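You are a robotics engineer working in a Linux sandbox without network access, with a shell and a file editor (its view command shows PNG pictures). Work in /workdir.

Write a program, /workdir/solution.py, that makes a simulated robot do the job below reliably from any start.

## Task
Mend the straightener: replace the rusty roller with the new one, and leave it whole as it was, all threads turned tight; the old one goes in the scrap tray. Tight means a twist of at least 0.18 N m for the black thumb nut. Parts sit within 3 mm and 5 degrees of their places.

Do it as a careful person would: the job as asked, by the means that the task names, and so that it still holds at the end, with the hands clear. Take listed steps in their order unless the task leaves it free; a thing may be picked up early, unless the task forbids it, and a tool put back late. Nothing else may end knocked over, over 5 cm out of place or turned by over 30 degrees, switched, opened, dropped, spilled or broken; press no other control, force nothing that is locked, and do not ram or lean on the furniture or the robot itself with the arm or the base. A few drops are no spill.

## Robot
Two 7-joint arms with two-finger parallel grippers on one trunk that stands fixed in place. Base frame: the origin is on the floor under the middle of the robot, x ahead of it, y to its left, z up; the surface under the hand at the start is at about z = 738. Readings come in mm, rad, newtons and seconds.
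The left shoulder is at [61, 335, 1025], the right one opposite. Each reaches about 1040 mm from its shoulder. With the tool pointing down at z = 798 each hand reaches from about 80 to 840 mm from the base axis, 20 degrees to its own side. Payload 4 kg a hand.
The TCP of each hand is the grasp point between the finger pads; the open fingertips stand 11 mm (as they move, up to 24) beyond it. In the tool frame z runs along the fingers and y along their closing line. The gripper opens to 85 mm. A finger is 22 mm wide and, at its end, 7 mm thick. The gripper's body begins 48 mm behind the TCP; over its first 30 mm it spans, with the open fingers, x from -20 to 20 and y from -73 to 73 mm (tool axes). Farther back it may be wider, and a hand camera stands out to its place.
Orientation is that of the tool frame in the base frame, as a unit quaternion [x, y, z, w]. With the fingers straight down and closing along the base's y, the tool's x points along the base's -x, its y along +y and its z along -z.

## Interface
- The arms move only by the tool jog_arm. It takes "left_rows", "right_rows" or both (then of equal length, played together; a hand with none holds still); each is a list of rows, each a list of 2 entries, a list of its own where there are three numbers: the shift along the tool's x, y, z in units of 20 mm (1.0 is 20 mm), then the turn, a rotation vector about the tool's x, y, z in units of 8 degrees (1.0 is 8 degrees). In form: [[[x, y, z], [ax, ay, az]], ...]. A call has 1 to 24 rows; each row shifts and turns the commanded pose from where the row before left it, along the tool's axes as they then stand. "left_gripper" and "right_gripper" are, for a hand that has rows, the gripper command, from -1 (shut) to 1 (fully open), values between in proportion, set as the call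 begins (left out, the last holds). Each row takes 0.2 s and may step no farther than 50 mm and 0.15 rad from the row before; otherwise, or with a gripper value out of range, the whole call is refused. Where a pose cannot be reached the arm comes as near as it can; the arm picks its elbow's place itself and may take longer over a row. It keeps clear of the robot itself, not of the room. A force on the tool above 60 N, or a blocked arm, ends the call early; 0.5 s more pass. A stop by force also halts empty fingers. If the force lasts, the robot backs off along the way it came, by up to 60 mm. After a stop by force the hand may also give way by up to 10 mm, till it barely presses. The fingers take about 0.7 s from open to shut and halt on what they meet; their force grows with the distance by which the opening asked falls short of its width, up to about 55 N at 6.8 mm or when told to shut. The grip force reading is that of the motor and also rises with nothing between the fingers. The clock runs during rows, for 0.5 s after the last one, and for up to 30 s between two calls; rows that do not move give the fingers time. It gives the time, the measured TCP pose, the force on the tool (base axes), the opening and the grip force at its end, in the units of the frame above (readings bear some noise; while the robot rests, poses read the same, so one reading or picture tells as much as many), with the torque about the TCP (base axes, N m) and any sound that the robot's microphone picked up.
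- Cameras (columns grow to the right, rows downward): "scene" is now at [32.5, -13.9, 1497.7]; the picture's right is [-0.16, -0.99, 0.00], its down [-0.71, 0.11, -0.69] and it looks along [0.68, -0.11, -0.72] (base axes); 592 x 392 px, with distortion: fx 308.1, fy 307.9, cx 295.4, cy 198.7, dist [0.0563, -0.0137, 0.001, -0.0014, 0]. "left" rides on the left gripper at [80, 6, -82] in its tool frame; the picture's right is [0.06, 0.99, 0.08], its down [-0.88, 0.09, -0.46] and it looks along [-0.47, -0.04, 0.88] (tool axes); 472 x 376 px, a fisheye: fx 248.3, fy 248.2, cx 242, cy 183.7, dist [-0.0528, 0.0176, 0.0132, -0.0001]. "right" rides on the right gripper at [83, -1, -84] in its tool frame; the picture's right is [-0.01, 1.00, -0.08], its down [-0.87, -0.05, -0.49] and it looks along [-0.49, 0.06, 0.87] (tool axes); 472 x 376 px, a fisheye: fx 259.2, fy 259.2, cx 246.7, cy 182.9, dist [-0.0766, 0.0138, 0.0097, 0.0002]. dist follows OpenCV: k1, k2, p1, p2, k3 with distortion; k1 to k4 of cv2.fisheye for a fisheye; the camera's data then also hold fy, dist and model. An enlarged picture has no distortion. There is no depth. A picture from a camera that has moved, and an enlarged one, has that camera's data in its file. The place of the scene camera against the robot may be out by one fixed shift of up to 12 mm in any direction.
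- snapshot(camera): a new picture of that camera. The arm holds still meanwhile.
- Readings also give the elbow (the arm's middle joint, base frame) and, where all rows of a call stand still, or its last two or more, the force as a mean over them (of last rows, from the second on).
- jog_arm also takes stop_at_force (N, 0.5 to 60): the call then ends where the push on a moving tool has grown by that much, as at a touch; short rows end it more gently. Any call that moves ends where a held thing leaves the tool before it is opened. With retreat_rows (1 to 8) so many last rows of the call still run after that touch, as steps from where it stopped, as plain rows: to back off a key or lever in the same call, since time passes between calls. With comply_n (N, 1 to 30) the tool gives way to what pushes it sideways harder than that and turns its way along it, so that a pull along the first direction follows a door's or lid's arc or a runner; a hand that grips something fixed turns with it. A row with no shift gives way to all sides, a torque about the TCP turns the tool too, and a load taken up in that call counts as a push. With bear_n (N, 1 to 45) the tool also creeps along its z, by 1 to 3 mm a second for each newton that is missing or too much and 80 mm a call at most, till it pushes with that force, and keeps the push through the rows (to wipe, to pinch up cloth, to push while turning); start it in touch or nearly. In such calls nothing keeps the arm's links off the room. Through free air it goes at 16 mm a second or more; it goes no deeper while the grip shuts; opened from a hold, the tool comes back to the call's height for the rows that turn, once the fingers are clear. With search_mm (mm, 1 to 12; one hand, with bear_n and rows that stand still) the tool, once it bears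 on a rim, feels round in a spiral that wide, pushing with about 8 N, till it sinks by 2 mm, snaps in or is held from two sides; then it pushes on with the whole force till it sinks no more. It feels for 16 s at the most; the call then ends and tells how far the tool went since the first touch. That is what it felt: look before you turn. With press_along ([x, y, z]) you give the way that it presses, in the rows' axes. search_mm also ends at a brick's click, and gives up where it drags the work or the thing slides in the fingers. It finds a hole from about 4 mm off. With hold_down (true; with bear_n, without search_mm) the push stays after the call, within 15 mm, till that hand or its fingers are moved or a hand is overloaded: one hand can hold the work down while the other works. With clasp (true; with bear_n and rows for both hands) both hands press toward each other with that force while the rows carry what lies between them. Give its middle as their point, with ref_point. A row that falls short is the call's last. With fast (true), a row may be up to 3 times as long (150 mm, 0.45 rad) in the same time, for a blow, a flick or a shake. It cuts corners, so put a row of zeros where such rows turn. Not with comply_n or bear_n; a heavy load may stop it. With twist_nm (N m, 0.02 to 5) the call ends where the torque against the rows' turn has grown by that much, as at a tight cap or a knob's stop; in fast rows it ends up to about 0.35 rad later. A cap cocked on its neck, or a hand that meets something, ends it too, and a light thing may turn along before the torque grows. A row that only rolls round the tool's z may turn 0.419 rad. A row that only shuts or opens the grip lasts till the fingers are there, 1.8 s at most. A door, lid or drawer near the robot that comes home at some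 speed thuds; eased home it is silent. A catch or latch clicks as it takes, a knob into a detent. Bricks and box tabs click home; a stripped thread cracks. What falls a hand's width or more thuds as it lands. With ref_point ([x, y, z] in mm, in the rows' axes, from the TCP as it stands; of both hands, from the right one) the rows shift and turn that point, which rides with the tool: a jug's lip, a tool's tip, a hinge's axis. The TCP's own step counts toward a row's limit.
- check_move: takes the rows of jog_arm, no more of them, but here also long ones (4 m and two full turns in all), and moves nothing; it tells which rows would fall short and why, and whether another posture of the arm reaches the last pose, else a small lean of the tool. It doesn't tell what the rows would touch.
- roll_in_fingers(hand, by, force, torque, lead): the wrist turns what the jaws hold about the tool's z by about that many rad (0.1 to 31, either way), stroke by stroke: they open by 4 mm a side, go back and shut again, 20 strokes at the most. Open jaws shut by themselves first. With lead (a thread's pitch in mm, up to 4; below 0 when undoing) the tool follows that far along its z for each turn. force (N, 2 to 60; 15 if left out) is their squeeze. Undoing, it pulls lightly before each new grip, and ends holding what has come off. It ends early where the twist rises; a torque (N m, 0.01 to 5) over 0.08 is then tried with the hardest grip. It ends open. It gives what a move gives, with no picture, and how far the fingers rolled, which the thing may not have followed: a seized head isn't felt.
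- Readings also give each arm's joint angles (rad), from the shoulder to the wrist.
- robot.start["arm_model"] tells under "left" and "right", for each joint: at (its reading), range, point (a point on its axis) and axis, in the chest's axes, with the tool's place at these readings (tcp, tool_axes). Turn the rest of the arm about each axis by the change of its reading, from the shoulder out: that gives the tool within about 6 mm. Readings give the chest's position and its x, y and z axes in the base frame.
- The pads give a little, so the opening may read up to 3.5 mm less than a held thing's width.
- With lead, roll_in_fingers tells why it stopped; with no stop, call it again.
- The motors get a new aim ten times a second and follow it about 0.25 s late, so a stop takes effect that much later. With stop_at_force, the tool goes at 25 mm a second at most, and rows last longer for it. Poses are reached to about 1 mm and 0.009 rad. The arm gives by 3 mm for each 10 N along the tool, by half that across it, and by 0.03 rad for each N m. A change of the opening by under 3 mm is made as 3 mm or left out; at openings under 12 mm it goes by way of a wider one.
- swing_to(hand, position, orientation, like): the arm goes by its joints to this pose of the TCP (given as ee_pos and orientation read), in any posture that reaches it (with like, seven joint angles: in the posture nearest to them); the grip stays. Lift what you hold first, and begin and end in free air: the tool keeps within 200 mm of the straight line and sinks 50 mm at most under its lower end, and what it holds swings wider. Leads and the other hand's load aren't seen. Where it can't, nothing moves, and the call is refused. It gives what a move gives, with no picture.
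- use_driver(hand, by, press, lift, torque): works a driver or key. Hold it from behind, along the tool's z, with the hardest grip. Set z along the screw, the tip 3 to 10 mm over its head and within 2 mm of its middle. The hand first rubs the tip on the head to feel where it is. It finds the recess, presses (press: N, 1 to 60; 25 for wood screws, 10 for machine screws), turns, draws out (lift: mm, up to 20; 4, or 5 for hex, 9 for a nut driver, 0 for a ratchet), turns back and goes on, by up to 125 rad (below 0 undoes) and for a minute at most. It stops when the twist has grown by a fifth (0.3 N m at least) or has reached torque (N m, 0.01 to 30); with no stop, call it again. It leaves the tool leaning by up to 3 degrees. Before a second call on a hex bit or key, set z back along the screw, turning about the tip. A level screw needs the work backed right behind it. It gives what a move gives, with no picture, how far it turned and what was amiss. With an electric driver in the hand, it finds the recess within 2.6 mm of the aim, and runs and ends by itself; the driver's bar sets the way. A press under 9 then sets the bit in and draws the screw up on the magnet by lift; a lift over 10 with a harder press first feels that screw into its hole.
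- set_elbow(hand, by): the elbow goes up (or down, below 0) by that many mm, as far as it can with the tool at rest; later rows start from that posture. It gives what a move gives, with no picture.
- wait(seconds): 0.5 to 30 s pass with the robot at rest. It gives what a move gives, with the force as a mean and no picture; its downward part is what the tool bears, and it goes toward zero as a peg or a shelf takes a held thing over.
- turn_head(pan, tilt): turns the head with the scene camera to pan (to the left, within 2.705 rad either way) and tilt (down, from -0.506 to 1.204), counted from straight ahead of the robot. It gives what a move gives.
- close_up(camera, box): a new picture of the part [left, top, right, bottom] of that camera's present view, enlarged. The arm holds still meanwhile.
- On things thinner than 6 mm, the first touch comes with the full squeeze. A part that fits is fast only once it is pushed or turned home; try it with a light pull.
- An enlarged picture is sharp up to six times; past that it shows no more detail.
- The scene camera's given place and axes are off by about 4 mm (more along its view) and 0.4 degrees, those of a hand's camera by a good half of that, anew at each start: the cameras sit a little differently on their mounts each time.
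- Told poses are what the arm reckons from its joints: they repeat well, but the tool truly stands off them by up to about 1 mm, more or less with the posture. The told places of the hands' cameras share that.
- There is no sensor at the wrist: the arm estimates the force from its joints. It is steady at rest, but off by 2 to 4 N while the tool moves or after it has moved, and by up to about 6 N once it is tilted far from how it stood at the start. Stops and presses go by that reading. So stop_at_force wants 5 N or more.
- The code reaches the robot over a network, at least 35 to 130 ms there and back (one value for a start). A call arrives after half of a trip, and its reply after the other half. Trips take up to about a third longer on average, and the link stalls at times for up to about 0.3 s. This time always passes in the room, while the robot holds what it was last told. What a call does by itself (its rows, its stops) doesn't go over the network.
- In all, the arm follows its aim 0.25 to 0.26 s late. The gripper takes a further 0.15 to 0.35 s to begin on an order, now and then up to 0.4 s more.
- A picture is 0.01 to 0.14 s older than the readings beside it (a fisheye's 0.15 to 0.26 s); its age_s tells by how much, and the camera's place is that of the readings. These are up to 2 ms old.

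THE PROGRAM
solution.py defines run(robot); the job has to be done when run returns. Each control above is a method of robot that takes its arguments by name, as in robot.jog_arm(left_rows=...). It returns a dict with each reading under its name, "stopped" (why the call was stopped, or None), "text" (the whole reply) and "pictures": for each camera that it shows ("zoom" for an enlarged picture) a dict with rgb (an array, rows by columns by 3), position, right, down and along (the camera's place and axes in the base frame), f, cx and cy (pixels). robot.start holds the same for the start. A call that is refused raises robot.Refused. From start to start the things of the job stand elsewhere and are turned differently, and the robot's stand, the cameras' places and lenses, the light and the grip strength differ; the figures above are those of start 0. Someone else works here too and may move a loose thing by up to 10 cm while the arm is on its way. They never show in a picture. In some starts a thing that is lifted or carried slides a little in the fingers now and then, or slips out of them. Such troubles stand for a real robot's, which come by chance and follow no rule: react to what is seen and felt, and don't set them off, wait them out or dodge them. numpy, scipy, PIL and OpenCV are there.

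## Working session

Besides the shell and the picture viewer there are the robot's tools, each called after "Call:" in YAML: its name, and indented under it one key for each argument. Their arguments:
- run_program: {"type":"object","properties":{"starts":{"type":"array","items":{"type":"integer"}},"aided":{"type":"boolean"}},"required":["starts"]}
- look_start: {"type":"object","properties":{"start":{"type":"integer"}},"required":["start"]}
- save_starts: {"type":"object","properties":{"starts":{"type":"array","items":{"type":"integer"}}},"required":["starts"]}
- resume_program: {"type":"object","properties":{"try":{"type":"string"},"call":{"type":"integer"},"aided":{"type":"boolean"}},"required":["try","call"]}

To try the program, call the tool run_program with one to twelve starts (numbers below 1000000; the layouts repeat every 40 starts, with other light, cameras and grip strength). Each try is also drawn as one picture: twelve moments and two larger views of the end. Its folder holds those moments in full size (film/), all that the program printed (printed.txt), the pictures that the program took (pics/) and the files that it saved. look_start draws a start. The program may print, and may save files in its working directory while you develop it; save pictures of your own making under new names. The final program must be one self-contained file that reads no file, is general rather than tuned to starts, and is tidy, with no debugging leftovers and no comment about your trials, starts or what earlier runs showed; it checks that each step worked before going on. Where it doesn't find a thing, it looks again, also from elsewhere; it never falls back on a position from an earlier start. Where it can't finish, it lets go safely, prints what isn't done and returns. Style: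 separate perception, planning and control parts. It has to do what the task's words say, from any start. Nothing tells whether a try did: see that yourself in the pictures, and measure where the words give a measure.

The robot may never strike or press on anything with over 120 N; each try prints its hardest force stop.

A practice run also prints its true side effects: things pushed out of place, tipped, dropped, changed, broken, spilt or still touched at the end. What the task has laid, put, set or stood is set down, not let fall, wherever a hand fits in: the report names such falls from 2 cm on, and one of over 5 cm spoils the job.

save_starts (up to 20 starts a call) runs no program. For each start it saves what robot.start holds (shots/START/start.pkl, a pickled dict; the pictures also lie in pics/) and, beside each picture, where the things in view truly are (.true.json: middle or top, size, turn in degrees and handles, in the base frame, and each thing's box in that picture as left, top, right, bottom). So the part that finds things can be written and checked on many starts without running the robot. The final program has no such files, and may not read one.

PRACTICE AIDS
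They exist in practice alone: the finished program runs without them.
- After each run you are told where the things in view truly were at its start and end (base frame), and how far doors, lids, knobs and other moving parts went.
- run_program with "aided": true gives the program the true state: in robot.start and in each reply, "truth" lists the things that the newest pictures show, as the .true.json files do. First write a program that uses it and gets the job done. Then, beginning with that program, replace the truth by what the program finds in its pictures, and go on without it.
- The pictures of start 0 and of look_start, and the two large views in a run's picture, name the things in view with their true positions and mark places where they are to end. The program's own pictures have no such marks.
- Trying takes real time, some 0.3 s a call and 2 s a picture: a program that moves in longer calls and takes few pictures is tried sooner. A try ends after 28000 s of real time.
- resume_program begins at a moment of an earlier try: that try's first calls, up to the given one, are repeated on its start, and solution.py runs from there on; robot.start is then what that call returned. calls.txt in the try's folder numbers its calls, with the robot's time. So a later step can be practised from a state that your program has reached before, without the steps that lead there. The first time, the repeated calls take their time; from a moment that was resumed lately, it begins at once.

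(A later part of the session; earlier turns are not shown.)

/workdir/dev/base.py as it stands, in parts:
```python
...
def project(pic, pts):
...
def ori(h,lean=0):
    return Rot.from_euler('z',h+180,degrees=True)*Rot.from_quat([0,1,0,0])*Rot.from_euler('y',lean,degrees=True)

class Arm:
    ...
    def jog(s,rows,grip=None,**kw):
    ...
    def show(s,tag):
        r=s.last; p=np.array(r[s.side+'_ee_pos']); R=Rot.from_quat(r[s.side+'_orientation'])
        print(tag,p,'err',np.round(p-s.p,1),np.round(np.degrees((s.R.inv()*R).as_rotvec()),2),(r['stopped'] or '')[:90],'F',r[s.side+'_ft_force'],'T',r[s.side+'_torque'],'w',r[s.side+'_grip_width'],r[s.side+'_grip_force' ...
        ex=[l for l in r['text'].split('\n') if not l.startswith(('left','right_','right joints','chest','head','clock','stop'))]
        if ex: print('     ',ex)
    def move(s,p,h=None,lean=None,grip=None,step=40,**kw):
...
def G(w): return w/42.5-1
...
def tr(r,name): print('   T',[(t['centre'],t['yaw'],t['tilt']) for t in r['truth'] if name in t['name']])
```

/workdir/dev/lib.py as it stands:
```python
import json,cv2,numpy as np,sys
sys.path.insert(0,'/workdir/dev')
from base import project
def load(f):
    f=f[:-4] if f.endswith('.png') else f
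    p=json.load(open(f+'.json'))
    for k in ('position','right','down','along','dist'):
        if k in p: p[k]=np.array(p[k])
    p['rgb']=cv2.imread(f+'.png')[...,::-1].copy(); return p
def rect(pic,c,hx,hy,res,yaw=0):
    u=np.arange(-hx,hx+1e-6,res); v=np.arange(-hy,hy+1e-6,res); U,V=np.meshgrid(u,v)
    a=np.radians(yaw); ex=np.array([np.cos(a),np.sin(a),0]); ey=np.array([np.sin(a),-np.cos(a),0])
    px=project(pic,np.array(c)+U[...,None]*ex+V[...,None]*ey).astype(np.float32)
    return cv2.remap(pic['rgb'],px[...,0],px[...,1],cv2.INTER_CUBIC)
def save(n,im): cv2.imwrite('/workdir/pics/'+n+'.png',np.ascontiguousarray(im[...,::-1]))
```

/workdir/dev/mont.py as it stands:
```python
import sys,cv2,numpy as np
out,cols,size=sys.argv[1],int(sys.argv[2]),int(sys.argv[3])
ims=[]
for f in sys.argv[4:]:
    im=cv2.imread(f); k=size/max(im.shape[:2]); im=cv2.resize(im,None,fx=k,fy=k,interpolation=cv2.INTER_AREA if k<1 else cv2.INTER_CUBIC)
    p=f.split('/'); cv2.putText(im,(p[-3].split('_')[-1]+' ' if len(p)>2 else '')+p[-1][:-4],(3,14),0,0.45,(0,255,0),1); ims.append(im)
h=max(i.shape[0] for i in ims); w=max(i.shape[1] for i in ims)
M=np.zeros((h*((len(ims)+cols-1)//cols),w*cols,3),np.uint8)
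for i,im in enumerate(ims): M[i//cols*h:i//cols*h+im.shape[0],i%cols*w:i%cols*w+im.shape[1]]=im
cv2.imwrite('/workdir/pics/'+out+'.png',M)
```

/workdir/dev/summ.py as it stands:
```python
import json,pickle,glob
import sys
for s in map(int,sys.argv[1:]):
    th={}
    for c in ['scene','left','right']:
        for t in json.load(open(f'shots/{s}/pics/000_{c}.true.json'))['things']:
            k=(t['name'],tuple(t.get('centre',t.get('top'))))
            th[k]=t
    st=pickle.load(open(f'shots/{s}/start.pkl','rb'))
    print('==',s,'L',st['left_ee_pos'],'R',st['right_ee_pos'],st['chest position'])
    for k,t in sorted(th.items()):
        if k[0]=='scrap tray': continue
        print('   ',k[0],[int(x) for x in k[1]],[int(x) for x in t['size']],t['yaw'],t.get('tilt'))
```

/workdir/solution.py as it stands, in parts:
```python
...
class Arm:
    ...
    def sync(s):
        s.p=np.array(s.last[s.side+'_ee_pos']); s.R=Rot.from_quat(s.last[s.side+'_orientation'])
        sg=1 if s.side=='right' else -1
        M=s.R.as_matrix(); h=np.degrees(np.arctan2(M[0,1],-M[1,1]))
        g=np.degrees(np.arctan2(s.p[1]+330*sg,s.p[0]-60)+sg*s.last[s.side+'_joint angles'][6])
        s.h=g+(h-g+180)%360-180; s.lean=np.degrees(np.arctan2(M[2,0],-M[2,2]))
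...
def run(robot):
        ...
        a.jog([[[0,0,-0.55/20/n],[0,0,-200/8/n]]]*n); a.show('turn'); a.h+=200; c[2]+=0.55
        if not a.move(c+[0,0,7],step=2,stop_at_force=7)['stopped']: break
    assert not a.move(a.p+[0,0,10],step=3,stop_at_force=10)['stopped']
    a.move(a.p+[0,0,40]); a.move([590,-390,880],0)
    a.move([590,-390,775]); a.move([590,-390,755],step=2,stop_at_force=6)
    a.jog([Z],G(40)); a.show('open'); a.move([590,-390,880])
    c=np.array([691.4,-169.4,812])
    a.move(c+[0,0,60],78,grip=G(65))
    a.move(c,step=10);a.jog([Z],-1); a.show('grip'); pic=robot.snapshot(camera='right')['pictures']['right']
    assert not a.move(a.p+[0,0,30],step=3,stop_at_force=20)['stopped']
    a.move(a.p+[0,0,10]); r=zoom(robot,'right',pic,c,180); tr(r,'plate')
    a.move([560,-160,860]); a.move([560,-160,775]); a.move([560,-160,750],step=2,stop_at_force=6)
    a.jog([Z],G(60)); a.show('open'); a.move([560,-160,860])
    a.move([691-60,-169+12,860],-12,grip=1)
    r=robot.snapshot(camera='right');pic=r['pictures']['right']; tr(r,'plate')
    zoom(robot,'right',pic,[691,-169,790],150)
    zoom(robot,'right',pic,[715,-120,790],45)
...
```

View /workdir/pics/m1.png

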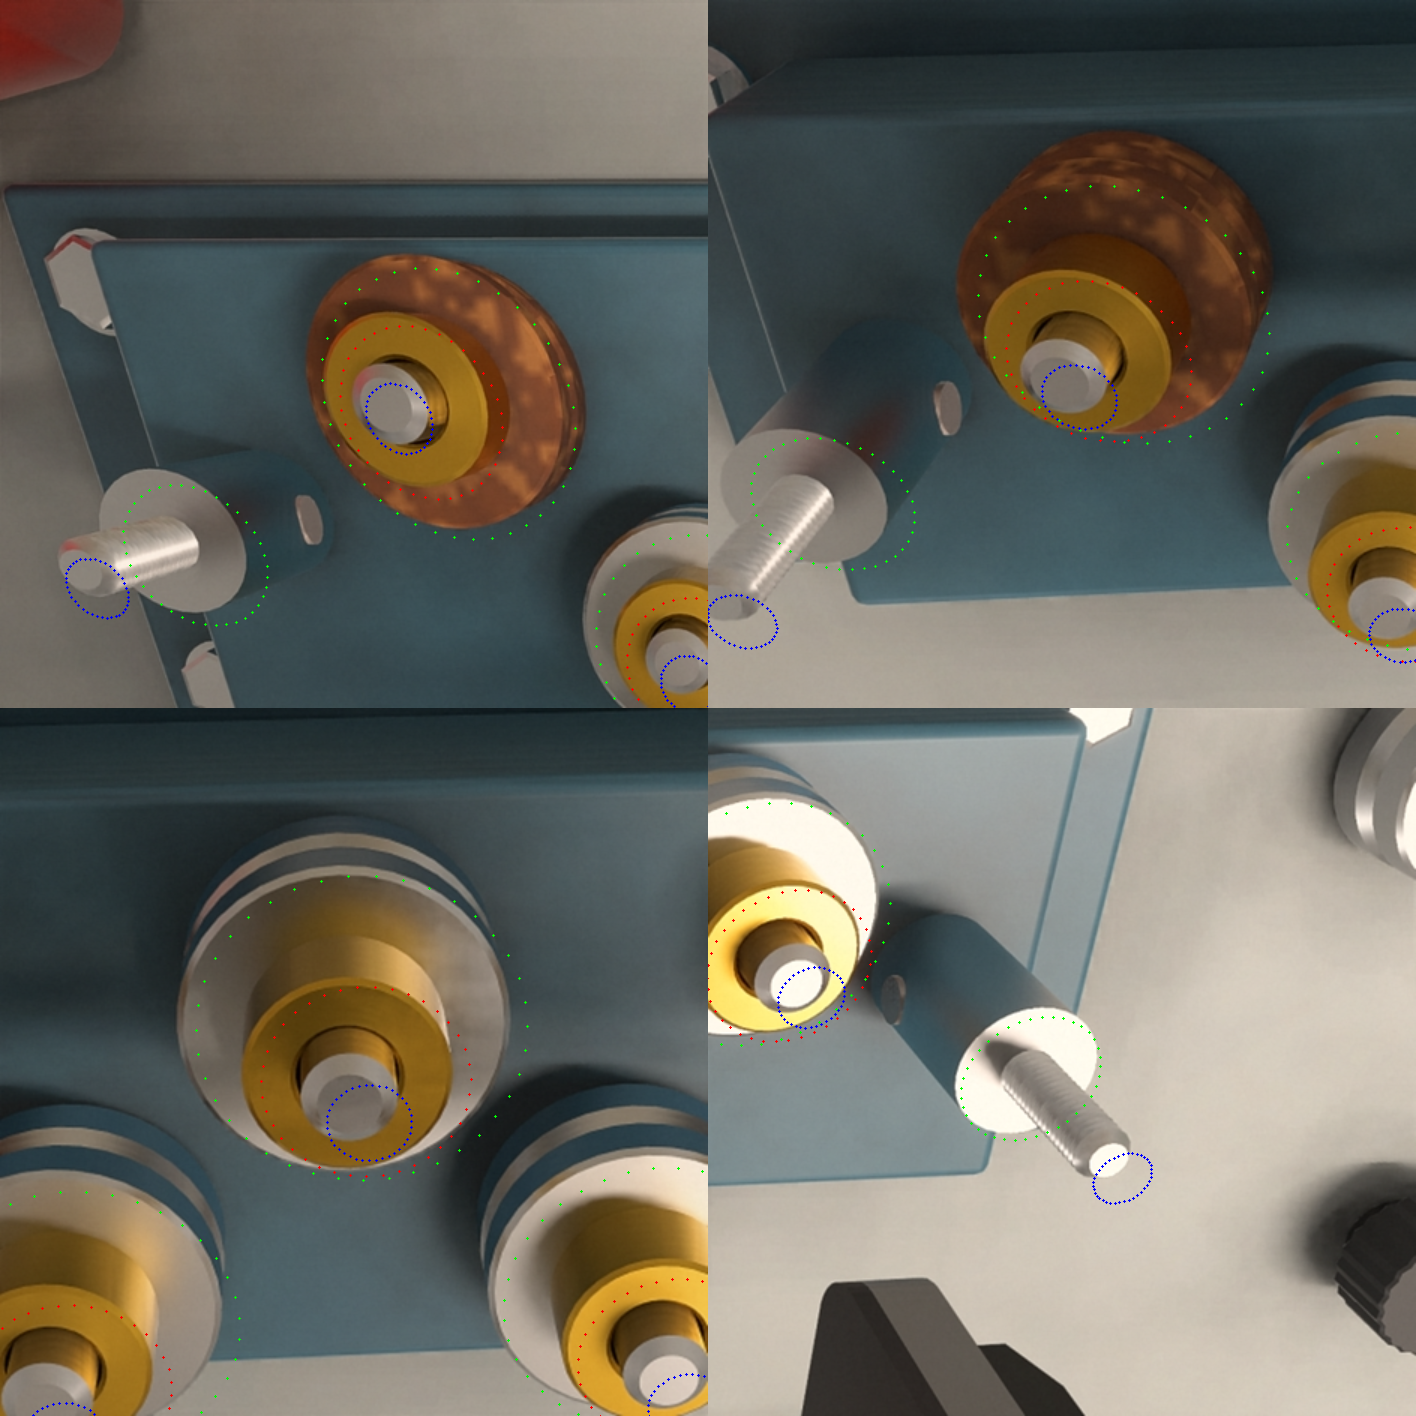

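```bash
cd /workdir/dev; cat > prop.py <<'E'
from lib import *
import pickle
rows={}
def add(k,v): rows.setdefault(k,[]).append(v)
for s in range(40):
    th={}
    for c in ['scene','left','right']:
        for t in json.load(open(f'../shots/{s}/pics/000_{c}.true.json'))['things']:
            th[(t['name'],tuple(t.get('centre',t.get('top'))))]=t
    T=list(th.values()); pl=[t for t in T if 'plate' in t['name']][0]; k=pl['size'][0]/196
    nuts=[t for t in T if 'nut' in t['name']]
    tz=[t['foot_top_z'][0] for t in T if t['name'] in('roller','scrap tray','leaflet') and t['foot_top_z'][0]<755]
    if not tz: continue
    tz=tz[0]; d=np.array(nuts[0]['centre'][:2])-nuts[1]['centre'][:2]; d*=-np.sign(d[1]); ex=d/np.linalg.norm(d); ey=np.array([-ex[1],ex[0]])
    add('k',k); add('tz',tz); add('nutspan',np.linalg.norm(d)/k); add('plw',pl['size'][1]/k); add('plt',pl['size'][2]/k); add('pltop',(pl['foot_top_z'][1]-tz)/k); add('plbot',(pl['foot_top_z'][0]-tz)/k)
    for t in T:
        if t['name']=='scrap tray': add('trayh',t['size'][2])
        if t['name']=='leaflet': add('leafd',np.hypot(*(np.array(t['centre'])-pl['centre'])[:2]))
        if t['name'] in('roller','rusty roller','brass spacer','black thumb nut'):
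            n=t['name'][-6:]; add(n+'D',t['size'][0]/k); add(n+'H',t['size'][2]/k)
            if t['centre'][2]>tz+20:
                add(n+'top',(t['foot_top_z'][1]-tz)/k); add(n+'bot',(t['foot_top_z'][0]-tz)/k)
                q=np.array(t['centre'][:2])-pl['centre'][:2]
                if 'nut' not in n: add('x',abs(q@ex)/k); add('y',q@ey/k)
                elif abs(t['yaw']-pl['yaw'])<2: add('tightnutbot',(t['foot_top_z'][0]-tz)/k)
for k,v in rows.items(): print(k,len(v),'mean %.2f sd %.2f min %.2f max %.2f'%(np.mean(v),np.std(v),min(v),max(v)))
ims=[]
for s in range(0,40,2):
    p=load(f'../shots/{s}/pics/000_scene'); im=rect(p,[700,0,738],1100,600,7,-90)
    for x in (300,400): cv2.line(im,(0,int((1300-x)/7)),(400,int((1300-x)/7)),(0,255,0),1)
    for y in (-500,0,500): cv2.line(im,(int((1100-y)/7),0),(int((1100-y)/7),200),(0,255,0),1)
    ims.append(im)
save('m1',np.vstack([np.hstack(ims[i*5:i*5+5]) for i in range(4)]))
from scipy.spatial.transform import Rotation as Rot
out=[]
for f,tcp in (('../runs/006_start0/pics/022_right',[674.1,-249.2,829.5]),('../runs/006_start0/pics/025_zoom',[673.9,-248.5,829.7])):
    p=load(f); R=Rot.from_euler('z',168,degrees=True)*Rot.from_quat([0,1,0,0])
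    Y,Zz=np.meshgrid(np.arange(-60,60,1/6),np.arange(40,-50,-1/6))
    P=R.apply(np.stack([0*Y+9,Y,Zz],-1).reshape(-1,3))+tcp
    px=project(p,P).reshape(*Y.shape,2).astype(np.float32); im=cv2.remap(p['rgb'],px[...,0],px[...,1],cv2.INTER_CUBIC)
    im=(255*(im/255)**.6).astype(np.uint8); im[::60,::3]=(0,255,0); im[::3,::60]=(0,255,0); out.append(im)
save('m2',np.hstack(out))
E
python3 prop.py
```

```text
k 40 mean 1.00 sd 0.05 min 0.93 max 1.08
tz 40 mean 739.95 sd 5.44 min 732.00 max 748.00
nutspan 40 mean 172.12 sd 0.42 min 171.22 max 173.12
plw 40 mean 44.04 sd 0.31 min 43.45 max 44.50
plt 40 mean 10.97 sd 0.32 min 10.54 max 11.47
pltop 40 mean 69.43 sd 0.40 min 68.81 max 70.21
plbot 40 mean 58.54 sd 0.41 min 57.77 max 59.23
rollerD 117 mean 29.97 sd 0.30 min 29.51 max 30.56
rollerH 117 mean 14.96 sd 0.28 min 14.52 max 15.47
rollertop 80 mean 46.96 sd 0.39 min 46.31 max 47.57
rollerbot 80 mean 32.01 sd 0.40 min 31.23 max 32.67
x 97 mean 28.03 sd 0.41 min 27.17 max 28.82
y 97 mean -14.42 sd 0.42 min -15.34 max -13.57
mb nutD 80 mean 25.05 sd 0.27 min 24.62 max 25.44
mb nutH 80 mean 17.96 sd 0.28 min 17.54 max 18.47
mb nuttop 80 mean 88.14 sd 0.75 min 86.65 max 89.71
mb nutbot 80 mean 70.11 sd 0.74 min 68.84 max 71.66
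tightnutbot 31 mean 69.49 sd 0.52 min 68.84 max 71.66
trayh 37 mean 28.81 sd 0.77 min 28.00 max 30.00
spacerD 17 mean 17.94 sd 0.25 min 17.55 max 18.34
spacerH 17 mean 10.41 sd 0.23 min 10.10 max 11.00
spacertop 17 mean 57.54 sd 0.25 min 57.00 max 57.93
spacerbot 17 mean 47.02 sd 0.28 min 46.62 max 47.48
leafd 7 mean 212.78 sd 26.06 min 168.96 max 256.63
```

View /workdir/pics/m1.png

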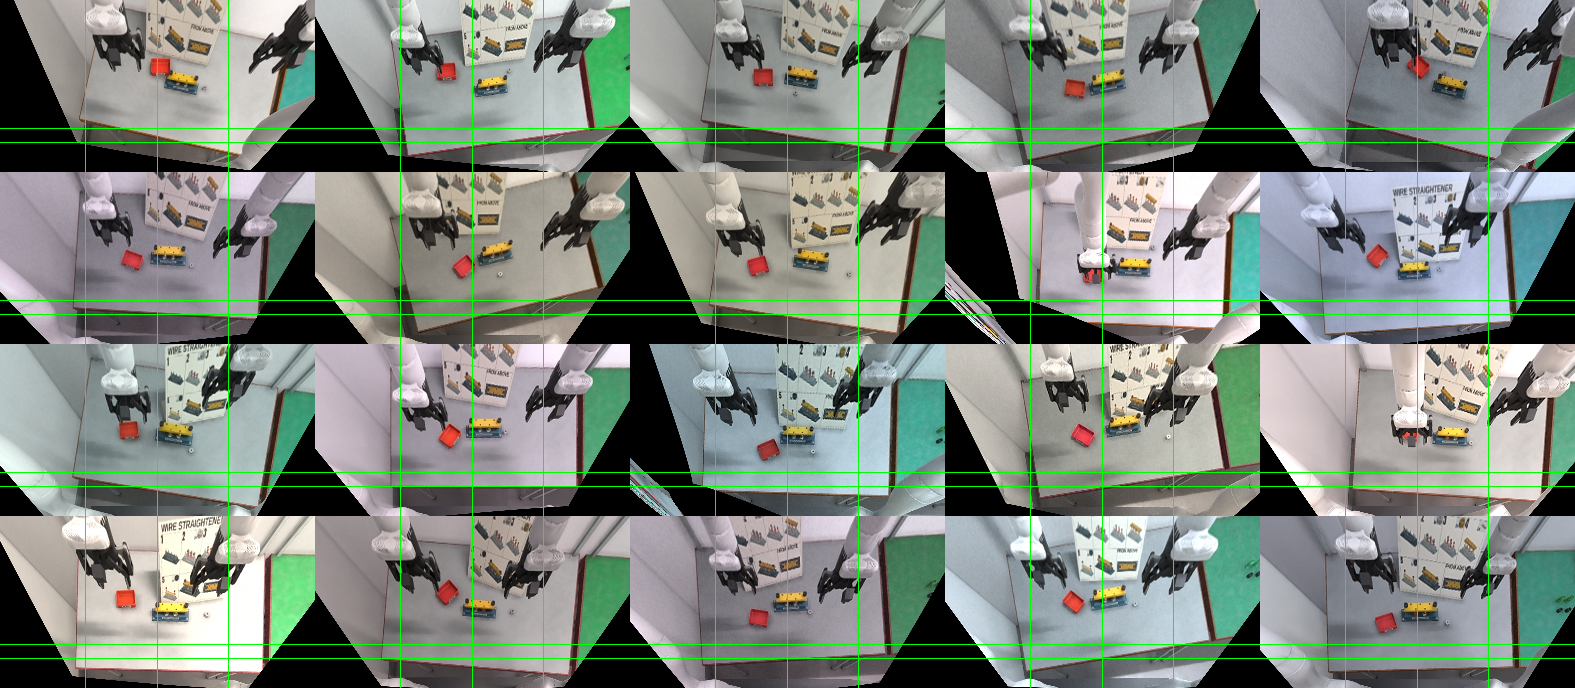

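View /workdir/pics/m2.png

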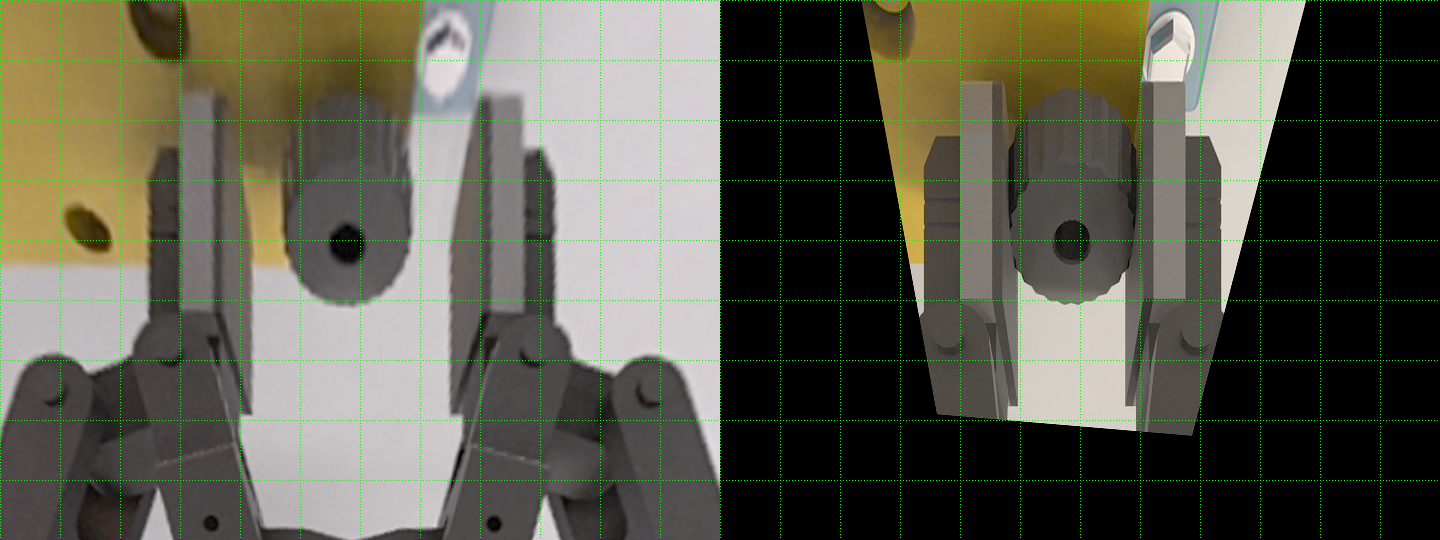

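```bash
cd /workdir
cat dev/base.py > solution.py; cat >> solution.py <<'E'
def run(robot):
    a=Arm(robot,'right')
    def inhand(d=12,half=45):
        p=dict(pic); p0=np.array(a.last['right_ee_pos']); 
        return robot.close_up(camera='right',box=[int(U-half),int(V-half),int(U+half),int(V+half)])
    pic=robot.snapshot(camera='right')['pictures']['right']; U,V=project(pic,a.p+a.R.apply([0,0,14]))
    def pick(xy,z,h,w,name):
        a.move([*xy,860],h,grip=G(w+9)); a.move([*xy,z+22]); inhand(); a.move([*xy,z],step=4,stop_at_force=8)
        a.jog([Z],G(w-7)); a.show('grip'); inhand(); a.move([*xy,z+35],step=4,stop_at_force=30); a.move([*xy,860]); tr(inhand(),name)
    def put(xy,z,h,w,name,up=8):
        a.move([*xy,860],h); a.move([*xy,z+up]); inhand(); a.move([*xy,z-4],step=3,stop_at_force=8)
        a.jog([Z],G(w+9)); tr(inhand(),name); a.move([*xy,860])
    P=(716,-120.6)
    pick(P,808,63,17,'spacer'); put((500,-300),763.5,0,17,'spacer')
    pick(P,794,63,28.3,'rusty'); put((500,-380),763.5,0,28.3,'rusty')
    pick((671,-329),764,80,28.3,'roller'); put(P,794,63,28.3,'roller',35)
    pick((500,-300),763.5,0,17,'spacer'); put(P,808,63,17,'spacer',20)
    a.move([562,-159,860],77.7,grip=G(60)); robot.close_up(camera='right',box=[100,0,380,280]); a.move([562,-159,763],step=10); a.jog([Z],-1); robot.close_up(camera='right',box=[70,0,410,340])
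    a.move([562,-159,860]); a.move([691.4,-169.4,860]); a.move([691.4,-169.4,840]); robot.close_up(camera='right',box=[70,0,410,340]); 
    a.move([691.4,-169.4,812],step=3,stop_at_force=10); a.jog([Z],G(60)); tr(robot.close_up(camera='right',box=[70,0,410,340]),'plate'); a.move([691.4,-169.4,860])
    pick((591,-331),765,90,23.6,'nut')
    c=np.array([674.1,-248.8,850]); a.move(c+[0,0,15],110); a.move(c); a.move(c-[0,0,22],step=2,stop_at_force=6); tr(inhand(),'nut')
    c[2]=a.p[2]-1; n=9
    for i in range(14):
        a.move(c)
        r=a.jog([[[0,0,0.55/20/n],[0,0,200/8/n]]]*n,twist_nm=0.15); a.show('turn'); a.h-=200; c[2]-=0.55
        tr(inhand(),'nut')
        if r['stopped']: print(r['stopped']); break
        a.jog([Z],G(34)); a.jog([[[0,0,0],[0,0,-200/8/n]]]*n); a.h+=200; a.jog([Z],G(18)); a.show('grip')
E
```

```text
(no output)
```

Call:
resume_program:
  try: "runs/010_start0"
  call: 115
  aided: true

```text
start 0: the program ran to its end; ended at 559 s after 142 calls; force stops 0; side effects: st bar is still touched; st nut1 is still touched; picture: runs/011_start0/film.png
truly, at the start (base frame, mm): roller middle [671.0, -329.0, 745.0], turned -80.0 degrees; roller middle [684.0, -141.0, 775.0], turned -102.0 degrees; roller middle [672.0, -192.0, 775.0], turned -102.0 degrees; yellow top plate middle [691.0, -169.0, 798.0], turned -102.0 degrees; black thumb nut middle [709.0, -90.0, 813.0], turned -167.0 degrees; black thumb nut middle [674.0, -249.0, 813.0], turned 63.0 degrees; scrap top [807.0, -26.0, 742.0], turned -90.0 degrees
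truly, at the end (base frame, mm): roller middle [715.0, -121.0, 775.0], turned -100.0 degrees; brass spacer middle [716.0, -119.0, 799.0], turned -118.0 degrees; roller middle [704.0, -172.0, 775.0], turned -102.0 degrees; brass spacer middle [704.0, -172.0, 787.0], turned -102.0 degrees; roller middle [693.0, -224.0, 775.0], turned -102.0 degrees; brass spacer middle [693.0, -224.0, 787.0], turned -102.0 degrees; roller middle [684.0, -141.0, 775.0], turned -102.0 degrees; brass spacer middle [684.0, -141.0, 787.0], turned -102.0 degrees; roller middle [672.0, -192.0, 775.0], turned -102.0 degrees; yellow top plate middle [691.0, -170.0, 806.0], turned -102.0 degrees; black thumb nut middle [590.0, -390.0, 746.0], turned -84.0 degrees; black thumb nut middle [674.0, -249.0, 813.0], turned 36.0 degrees; rusty roller middle [499.0, -381.0, 745.0], turned -165.0 degrees; scrap top [807.0, -26.0, 742.0], turned -90.0 degrees; scrap tray middle [807.0, -26.0, 753.0], turned -90.0 degrees; leaflet middle [980.0, -160.0, 875.0], turned -104.0 degrees
1.11 -0.93  1.07  0.83  1.31  1.34] t 520.4
move [ 673.9 -248.7  830.6] err [-0.2  0.1 -1.9] [-0.15 -0.05 -0.11]  F [0.2, -0.8, 0.6] T [0.11, -0.06, 0.02] w 23.0 31.7 q [-0.23  1.11 -0.93  1.07  0.83  1.31  1.34] t 521.1
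turn [ 674.  -248.7  830.1] err [-0.1  0.1 -1.8] [ 0.15 -0.24  0.16]  F [-0.4, -1.8, 0.9] T [0.09, -0.16, -0.01] w 23.0 31.7 q [ 0.47  1.03  0.82  1.12 -0.73  1.27 -1.28] t 526.5
   T [([590.0, -390.0, 746.0], -84.0, 0), ([674.0, -249.0, 815.0], 155.0, 0)]
grip [ 674.  -249.   830.3] err [-0.1 -0.2 -1.6] [-0.15 -0.05 -0.2 ]  F [1.1, -0.1, 0.0] T [-0.01, 0.15, -0.03] w 22.7 26.3 q [-0.23  1.11 -0.93  1.08  0.83  1.3   1.34] t 532.9
move [ 674.  -249.   830.3] err [-0.1 -0.2 -1.6] [-0.15 -0.05 -0.2 ]  F [1.1, -0.1, 0.0] T [-0.01, 0.17, -0.02] w 22.7 26.6 q [-0.23  1.11 -0.93  1.08  0.83  1.3   1.34] t 533.6
turn [ 674.  -248.5  829.7] err [-0.1  0.3 -1.7] [ 0.31 -0.08  0.16]  F [-2.5, -1.2, 3.8] T [0.16, -0.25, 0.05] w 22.7 26.9 q [ 0.47  1.03  0.82  1.12 -0.72  1.26 -1.28] t 537.7
   T [([590.0, -390.0, 746.0], -84.0, 0), ([674.0, -249.0, 814.0], -46.0, 0)]
grip [ 674.1 -249.1  829.7] err [ 0.  -0.3 -1.7] [-0.18  0.11 -0.27]  F [0.0, 1.3, 3.3] T [-0.14, -0.08, 0.05] w 23.0 32.0 q [-0.24  1.13 -0.97  1.08  0.87  1.32  1.32] t 543.5
move [ 674.1 -249.1  829.7] err [ 0.  -0.3 -1.7] [-0.18  0.11 -0.27]  F [-0.3, 1.0, 3.6] T [-0.09, -0.09, 0.09] w 23.0 31.9 q [-0.24  1.13 -0.97  1.08  0.87  1.32  1.32] t 544.3
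turn [ 674.  -248.1  829.5] err [-0.1  0.7 -1.3] [ 0.23 -0.16  0.4 ]  F [-4.0, -0.4, 2.1] T [0.06, -0.1, -0.04] w 23.0 31.1 q [ 0.46  1.02  0.78  1.12 -0.7   1.25 -1.3 ] t 549.1
   T [([590.0, -390.0, 746.0], -84.0, 0), ([674.0, -249.0, 813.0], 110.0, 0)]
grip [ 673.9 -249.1  829.3] err [-0.2 -0.3 -1.5] [-0.3   0.34  0.05]  F [-1.1, -0.6, 5.3] T [-0.04, -0.07, 0.01] w 23.8 31.9 q [-0.23  1.1  -0.92  1.08  0.81  1.29  1.35] t 556.3
move [ 673.9 -249.1  829.3] err [-0.2 -0.3 -1.5] [-0.3   0.34  0.05]  F [-1.2, -0.5, 5.3] T [-0.05, -0.08, 0.01] w 23.8 31.3 q [-0.23  1.1  -0.92  1.08  0.81  1.29  1.35] t 557.1
turn [ 673.7 -249.   829.1] err [0. 0. 0.] [0. 0. 0.] stopped in row 4 (right hand): the torque grew by the amount asked; the commanded pose is  F [-0.5, 1.2, 3.6] T [-0.1, -0.07, -0.03] w 23.8 31.3 q [ 0.12  0.93 -0.    1.1  -0.01  1.11  0.55] t 559.0
   T [([590.0, -390.0, 746.0], -84.0, 0), ([674.0, -249.0, 813.0], 36.0, 0)]
stopped in row 4 (right hand): the torque grew by the amount asked; the commanded pose is now the measured one
```

```bash
cd /workdir; d=$(ls -d runs/* | tail -1); grep -E "stopped|^grip|^turn|  T" $d/printed.txt | sed 's/ q \[.*\] t/ t/; s/(right hand).*the  F/F/' | cut -c1-170 | head -36; rm pics/m1.png; python3 dev/mont.py m1 7 250 $(ls $d/pics/*zoom.png | head -28); tail -2 $d/calls.txt
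```

```text
grip [ 715.8 -120.7  808.2] err [-0.2 -0.1  0.2] [ 0.14 -0.21  0.07]  F [-0.7, -1.0, 0.4] T [0.1, -0.06, -0.06] w 16.6 43.6 t 365.1
   T [([716.0, -121.0, 839.0], -102.0, 0), ([704.0, -172.0, 787.0], -102.0, 0), ([693.0, -224.0, 787.0], -102.0, 0), ([684.0, -141.0, 787.0], -102.0, 0), ([672.0, -192.0,
   T [([500.0, -300.0, 743.0], -165.0, 0), ([704.0, -172.0, 787.0], -102.0, 0), ([693.0, -224.0, 787.0], -102.0, 0), ([684.0, -141.0, 787.0], -102.0, 0), ([672.0, -192.0,
grip [ 716.  -120.8  794.1] err [ 0.  -0.2  0.1] [ 0.14 -0.21  0.07]  F [-0.3, 0.2, 0.0] T [-0.09, -0.05, 0.03] w 27.4 42.3 t 386.1
   T [([716.0, -122.0, 841.0], -102.0, 0)]
move [ 499.4 -381.1  764.1] err [0. 0. 0.] [0. 0. 0.] stopped in row 4 F [-0.8, 0.9, 0.3] T [-0.04, -0.08, -0.04] w 27.4 42.2 t 395.6
   T [([499.0, -381.0, 745.0], -165.0, 0)]
grip [ 670.9 -327.   764.6] err [-0.1  2.   0.6] [ 0.06  0.21 -0.02]  F [0.2, 1.2, 0.6] T [-0.2, -0.03, 0.01] w 27.7 42.2 t 405.5
   T [([670.0, -330.0, 841.0], -83.0, 0), ([704.0, -172.0, 775.0], -102.0, 0), ([693.0, -224.0, 775.0], -102.0, 0), ([684.0, -141.0, 775.0], -102.0, 0), ([672.0, -192.0, 
   T [([715.0, -121.0, 775.0], -100.0, 0), ([704.0, -172.0, 775.0], -102.0, 0), ([693.0, -224.0, 775.0], -102.0, 0), ([684.0, -141.0, 775.0], -102.0, 0), ([672.0, -192.0,
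grip [ 499.9 -298.5  764.2] err [-0.1  1.5  0.7] [ 0.23 -0.09 -0.11]  F [0.4, -0.5, 1.1] T [0.15, -0.1, -0.01] w 16.6 43.4 t 427.6
   T [([500.0, -299.0, 839.0], -165.0, 0), ([704.0, -172.0, 787.0], -102.0, 0), ([693.0, -224.0, 787.0], -102.0, 0), ([684.0, -141.0, 787.0], -102.0, 0), ([672.0, -192.0,
move [ 714.7 -119.2  823.9] err [0. 0. 0.] [0. 0. 0.] stopped in row 5 F [-0.4, 0.2, 0.5] T [-0.03, -0.09, 0.06] w 16.6 44.2 t 436.4
   T [([716.0, -118.0, 799.0], -120.0, 27), ([704.0, -172.0, 787.0], -102.0, 0), ([693.0, -224.0, 787.0], -102.0, 0), ([684.0, -141.0, 787.0], -102.0, 0), ([672.0, -192.0
move [ 692.1 -169.4  835.3] err [0. 0. 0.] [0. 0. 0.] stopped in row 6 F [-1.4, -1.2, -2.0] T [0.21, -0.03, -0.15] w 41.8 54.7 t 451.3
   T [([691.0, -170.0, 806.0], -102.0, 9)]
grip [ 592.8 -331.8  765. ] err [ 1.8 -0.8 -0. ] [-0.08  0.3  -0.16]  F [-0.6, -1.4, 0.2] T [0.21, -0.25, 0.05] w 22.7 42.8 t 459.2
   T [([590.0, -390.0, 746.0], -84.0, 0), ([592.0, -332.0, 841.0], -105.0, 0)]
move [ 674.3 -249.4  836.2] err [0. 0. 0.] [0. 0. 0.] stopped in row 9 F [-0.4, 0.8, 1.3] T [-0.16, -0.04, 0.05] w 22.7 42.4 t 466.9
   T [([590.0, -390.0, 746.0], -84.0, 0), ([674.0, -249.0, 818.0], -85.0, 0)]
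turn [ 674.  -248.3  835.7] err [-0.1  0.5  1. ] [ 0.39 -0.32 -0.16]  F [-2.7, -1.1, 1.9] T [0.17, -0.22, 0.01] w 22.7 42.1 t 471.1
   T [([590.0, -390.0, 746.0], -84.0, 0), ([674.0, -249.0, 817.0], 75.0, 0)]
grip [ 674.  -248.7  834.2] err [-0.1  0.1 -0.5] [-0.02  0.14 -0.2 ]  F [-0.4, 0.1, 0.0] T [-0.04, -0.02, 0.02] w 23.0 31.5 t 477.2
turn [ 674.1 -248.9  833.6] err [ 0.  -0.1 -0.5] [ 0.23 -0.16 -0.  ]  F [-1.1, -1.6, -0.5] T [0.1, -0.13, -0.03] w 23.0 31.6 t 481.4
   T [([590.0, -390.0, 746.0], -84.0, 0), ([674.0, -249.0, 817.0], -126.0, 0)]
grip [ 674.1 -248.5  833.2] err [ 0.   0.3 -0.9] [ 0.01 -0.02 -0.11]  F [-1.1, -0.6, 0.7] T [0.03, -0.24, -0.01] w 23.8 32.0 t 487.3
turn [ 674.2 -249.   832.4] err [ 0.1 -0.2 -1.2] [ 0.31 -0.4   0.32]  F [0.2, -0.3, 1.2] T [-0.01, 0.02, -0.02] w 23.0 32.3 t 492.7
   T [([590.0, -390.0, 746.0], -84.0, 0), ([674.0, -249.0, 816.0], 34.0, 0)]
grip [ 673.9 -248.6  832.6] err [-0.2  0.2 -1. ] [-0.11  0.21 -0.11]  F [-1.0, -1.1, 0.9] T [0.14, -0.18, 0.03] w 22.7 26.2 t 498.7
turn [ 673.9 -248.8  832.1] err [-0.2 -0.  -0.9] [ 0.31 -0.08 -0.  ]  F [-0.1, -0.7, 1.0] T [0.09, -0.06, -0.08] w 22.7 26.1 t 503.6
   T [([590.0, -390.0, 746.0], -84.0, 0), ([674.0, -249.0, 816.0], -165.0, 0)]
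grip [ 674.2 -248.7  831.4] err [ 0.1  0.1 -1.6] [-0.08  0.05  0.05]  F [-0.3, -0.4, 1.4] T [0.04, -0.06, 0.01] w 23.0 31.9 t 509.6
turn [ 674.1 -248.5  830.8] err [ 0.   0.3 -1.7] [ 0.23 -0.32 -0.16]  F [-0.4, -1.1, -0.4] T [0.1, -0.07, 0.01] w 23.0 32.2 t 514.4
   T [([590.0, -390.0, 746.0], -84.0, 0), ([674.0, -249.0, 815.0], -7.0, 0)]
grip [ 673.9 -248.7  830.6] err [-0.2  0.1 -1.9] [-0.15 -0.05 -0.11]  F [0.3, -0.7, 0.6] T [0.1, -0.05, 0.04] w 23.0 31.0 t 520.4
turn [ 674.  -248.7  830.1] err [-0.1  0.1 -1.8] [ 0.15 -0.24  0.16]  F [-0.4, -1.8, 0.9] T [0.09, -0.16, -0.01] w 23.0 31.7 t 526.5
256 559.0 s jog_arm
257 559.1 s close_up
```

View /workdir/pics/m1.png

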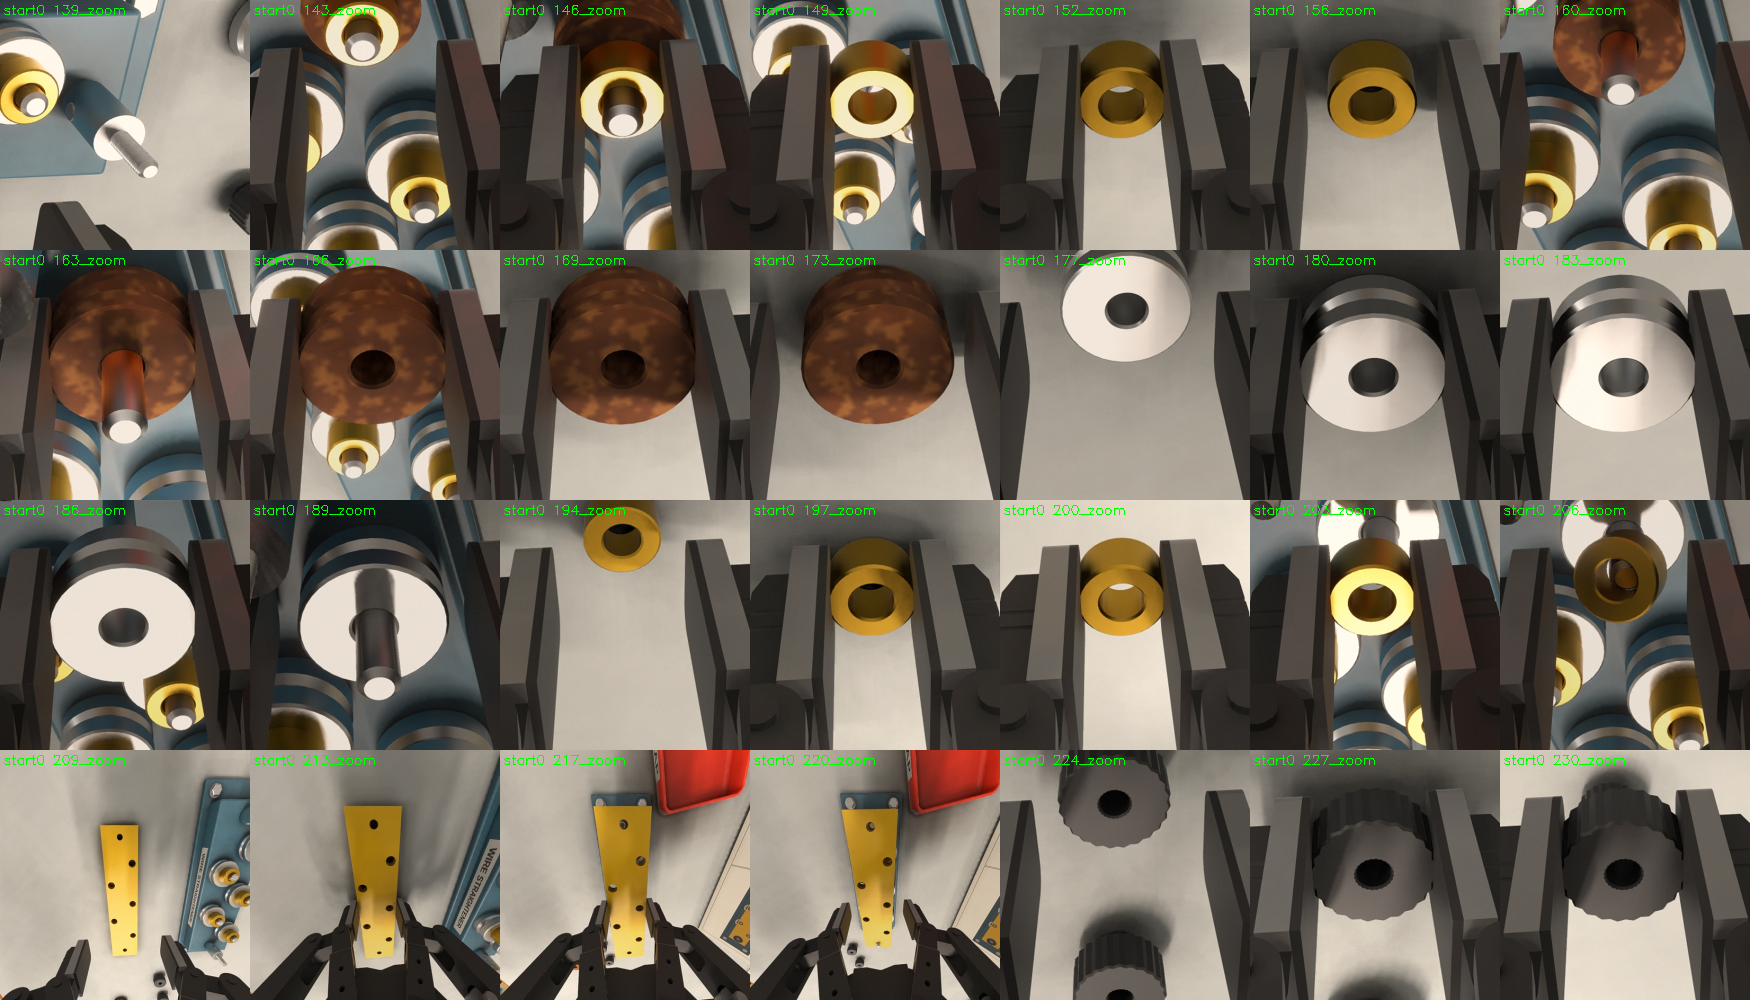

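```bash
cd /workdir; cat dev/base.py > solution.py; cat >> solution.py <<'E'
def run(robot):
    a=Arm(robot,'right')
    def hd(r):
        M=Rot.from_quat(r['right_orientation']).as_matrix(); return round(np.degrees(np.arctan2(M[0,1],-M[1,1])),2)
    def nut(): return [t['yaw'] for t in robot.close_up(camera='right',box=[180,150,290,260])['truth'] if 'nut' in t['name']][-1]
    a.jog([Z],G(34)); r=a.jog([Z,Z,Z]); print('open',hd(r),r['right_torque'],nut())
    a.jog([Z],-1); r=a.jog([Z,Z,Z]); print('shut',hd(r),r['right_torque'],nut())
    for i in range(26):
        d=2 if i<16 else 6
        r=a.jog([[[0,0,0],[0,0,d/8]],Z,Z]); print(i,hd(r),r['right_torque'][2],r['right_grip_width'],r['right_grip_force'],nut() if i%3==0 else '',[l for l in r['text'].split('\n') if not l.startswith(('left','right','chest','head','clock'))])
    a.jog([Z],G(40)); a.move(a.p+[0,0,60])
    a.last=robot.swing_to(hand='right',position=[600,-200,900],orientation=list(ori(0).as_quat()),like=a.last['right_joint angles']); a.p=np.array([600,-200,900.]); a.R=ori(0); a.h=0; a.lean=0
    rng=np.random.default_rng(0); a.show=lambda t:None
    def e(): return np.round(np.array(a.last['right_ee_pos'])-a.p,1)
    for i in range(12):
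        a.move([rng.uniform(500,700),rng.uniform(-300,-60),900],rng.uniform(-60,100)); e0=e()
        a.move(a.p-[0,0,25]); e1=e(); a.jog([Z]); e2=e(); a.move(a.p-[0,0,8],step=3,stop_at_force=8); e3=e(); a.move(a.p-[0,0,12],step=3,stop_at_force=8)
        print(e0,e1,e2,e3,e(),np.round(np.degrees((a.R.inv()*Rot.from_quat(a.last['right_orientation'])).as_rotvec()),2))
E
```

```text
(no output)
```

Call:
resume_program:
  try: "runs/011_start0"
  call: 257
  aided: true

```text
start 0: the program crashed; ended at 587 s after 43 calls; force stops 0; side effects: the hand isn't clear of st nut1; picture: runs/012_start0/film.png
truly, at the start (base frame, mm): roller middle [671.0, -329.0, 745.0], turned -80.0 degrees; roller middle [684.0, -141.0, 775.0], turned -102.0 degrees; roller middle [672.0, -192.0, 775.0], turned -102.0 degrees; yellow top plate middle [691.0, -169.0, 798.0], turned -102.0 degrees; black thumb nut middle [709.0, -90.0, 813.0], turned -167.0 degrees; black thumb nut middle [674.0, -249.0, 813.0], turned 63.0 degrees; scrap top [807.0, -26.0, 742.0], turned -90.0 degrees
truly, at the end (base frame, mm): roller middle [716.0, -120.0, 775.0], turned -99.0 degrees; roller middle [705.0, -172.0, 775.0], turned -102.0 degrees; brass spacer middle [705.0, -172.0, 787.0], turned -102.0 degrees; roller middle [693.0, -224.0, 775.0], turned -102.0 degrees; brass spacer middle [693.0, -224.0, 787.0], turned -102.0 degrees; roller middle [684.0, -141.0, 775.0], turned -102.0 degrees; brass spacer middle [684.0, -141.0, 787.0], turned -102.0 degrees; roller middle [672.0, -192.0, 775.0], turned -102.0 degrees; brass spacer middle [672.0, -192.0, 787.0], turned -102.0 degrees; yellow top plate middle [564.0, -161.0, 743.0], turned -102.0 degrees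; black thumb nut middle [590.0, -390.0, 746.0], turned -84.0 degrees; black thumb nut middle [674.0, -249.0, 814.0], turned -178.0 degrees; rusty roller middle [501.0, -379.0, 745.0], turned -165.0 degrees; scrap top [807.0, -26.0, 742.0], turned -90.0 degrees; scrap tray middle [807.0, -26.0, 753.0], turned -90.0 degrees; leaflet middle [980.0, -160.0, 875.0], turned -104.0 degrees
open 19.92 [-0.14, 0.04, 0.08] -87.0
shut 19.92 [-0.13, 0.03, 0.07] -87.0
0 17.95 0.09 22.7 54.7 -89.0 []
1 16.21 0.04 22.7 55.1  []
2 13.9 0.09 22.7 54.7  []
3 12.05 0.04 22.7 55.1 -95.0 []
4 10.1 0.02 22.7 54.8  []
5 7.8 0.0 22.7 54.3  []
6 6.07 0.02 22.7 54.8 -101.0 []
7 3.9 -0.05 22.7 55.1  []
8 2.06 -0.03 22.7 54.7  []
9 -0.11 0.07 22.7 54.7 -107.0 []
10 -2.06 0.03 22.7 54.9  []
11 -4.01 0.03 22.7 54.0  []
12 -6.19 0.01 22.7 54.9 -113.0 []
13 -8.02 0.04 22.7 54.3  []
14 -9.98 0.04 22.7 54.9  []
15 -11.93 0.08 22.7 54.5 -119.0 []
16 -18.19 -0.02 22.7 55.0  []
17 -24.01 -0.01 22.7 55.2  []
18 -30.02 0.02 22.7 55.2 -137.0 []
19 -35.89 -0.01 22.7 55.2  []
20 -41.94 -0.04 22.7 54.6  []
21 -48.16 -0.06 22.7 54.7 -155.0 []
22 -54.26 -0.04 22.7 55.3  []
23 -59.9 -0.01 22.7 55.1  []
24 -65.76 -0.04 22.7 54.5 -172.0 []
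25 -71.93 0.06 22.7 54.7  []
Traceback (most recent call last):
  File "solution.py", line 86, in run
    a.jog([Z],G(40)); a.move(a.p+[0,0,60])
                      ~~~~~~^^^^^^^^^^^^^^
  File "solution.py", line 60, in move
    r=s.jog(rows[i:i+24],grip,**kw)
  File "solution.py", line 45, in jog
    s.last=s.r.jog_arm(**a,**kw)
           ~~~~~~~~~~~^^^^^^^^^^
Refused: row 1 steps farther than a row can; nothing moved
```

```bash
cd /workdir; d=$(ls -d runs/* | tail -1); head -3 $d/printed.txt; grep -o "stopped in row.*F \[" runs/008_start0/printed.txt | sort | uniq | head -4
```

```text
open 19.92 [-0.14, 0.04, 0.08] -87.0
shut 19.92 [-0.13, 0.03, 0.07] -87.0
0 17.95 0.09 22.7 54.7 -89.0 []
stopped in row 10 (right hand): the force on the tool changed by as much as was asked; the commanded pose now lies on the row's line, as far along as the tool got F [
stopped in row 3 (right hand): the force on the tool passed its limit at 79 N (the readings are from after the stop); the commanded pose is now the measured one F [
stopped in row 4 (right hand): the force on the tool changed by as much as was asked; the commanded pose now lies on the row's line, as far along as the tool got F [
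stopped in row 4 (right hand): the held thing left the tool; the commanded pose is now the measured one F [
```

```bash
cd /workdir; python3 - <<'E'
s=open('solution.py').read()
i=s.index("    a.jog([Z],G(34)); r=a.jog"); j=s.index("    a.last=robot.swing_to")
s=s[:i]+'''    a.move([674.1,-248.8,880],70,0,grip=G(40)); a.move([674.1,-248.8,830],step=10)
    a.jog([Z],-1); r=a.jog([Z,Z,Z]); print('shut',hd(r),r['right_torque'],nut())
    r=a.jog([[[0,0,0],[0,0,19/8]]]*8+[Z,Z]); print('turned',hd(r),r['right_torque'],nut())
    for i in range(26):
        d=3 if i<16 else 8
        r=a.jog([[[0,0,0],[0,0,d/8]],Z,Z]); print(i,hd(r),r['right_torque'][2],r['right_grip_width'],r['right_grip_force'],nut() if i%2==0 else '',[l for l in r['text'].split('\\n') if not l.startswith(('left','right','chest','head','clock'))])
    a.jog([Z],G(40)); a.sync(); a.move(a.p+[0,0,60])
'''+s[j:]
open('solution.py','w').write(s)
E
```

```text
(no output)
```

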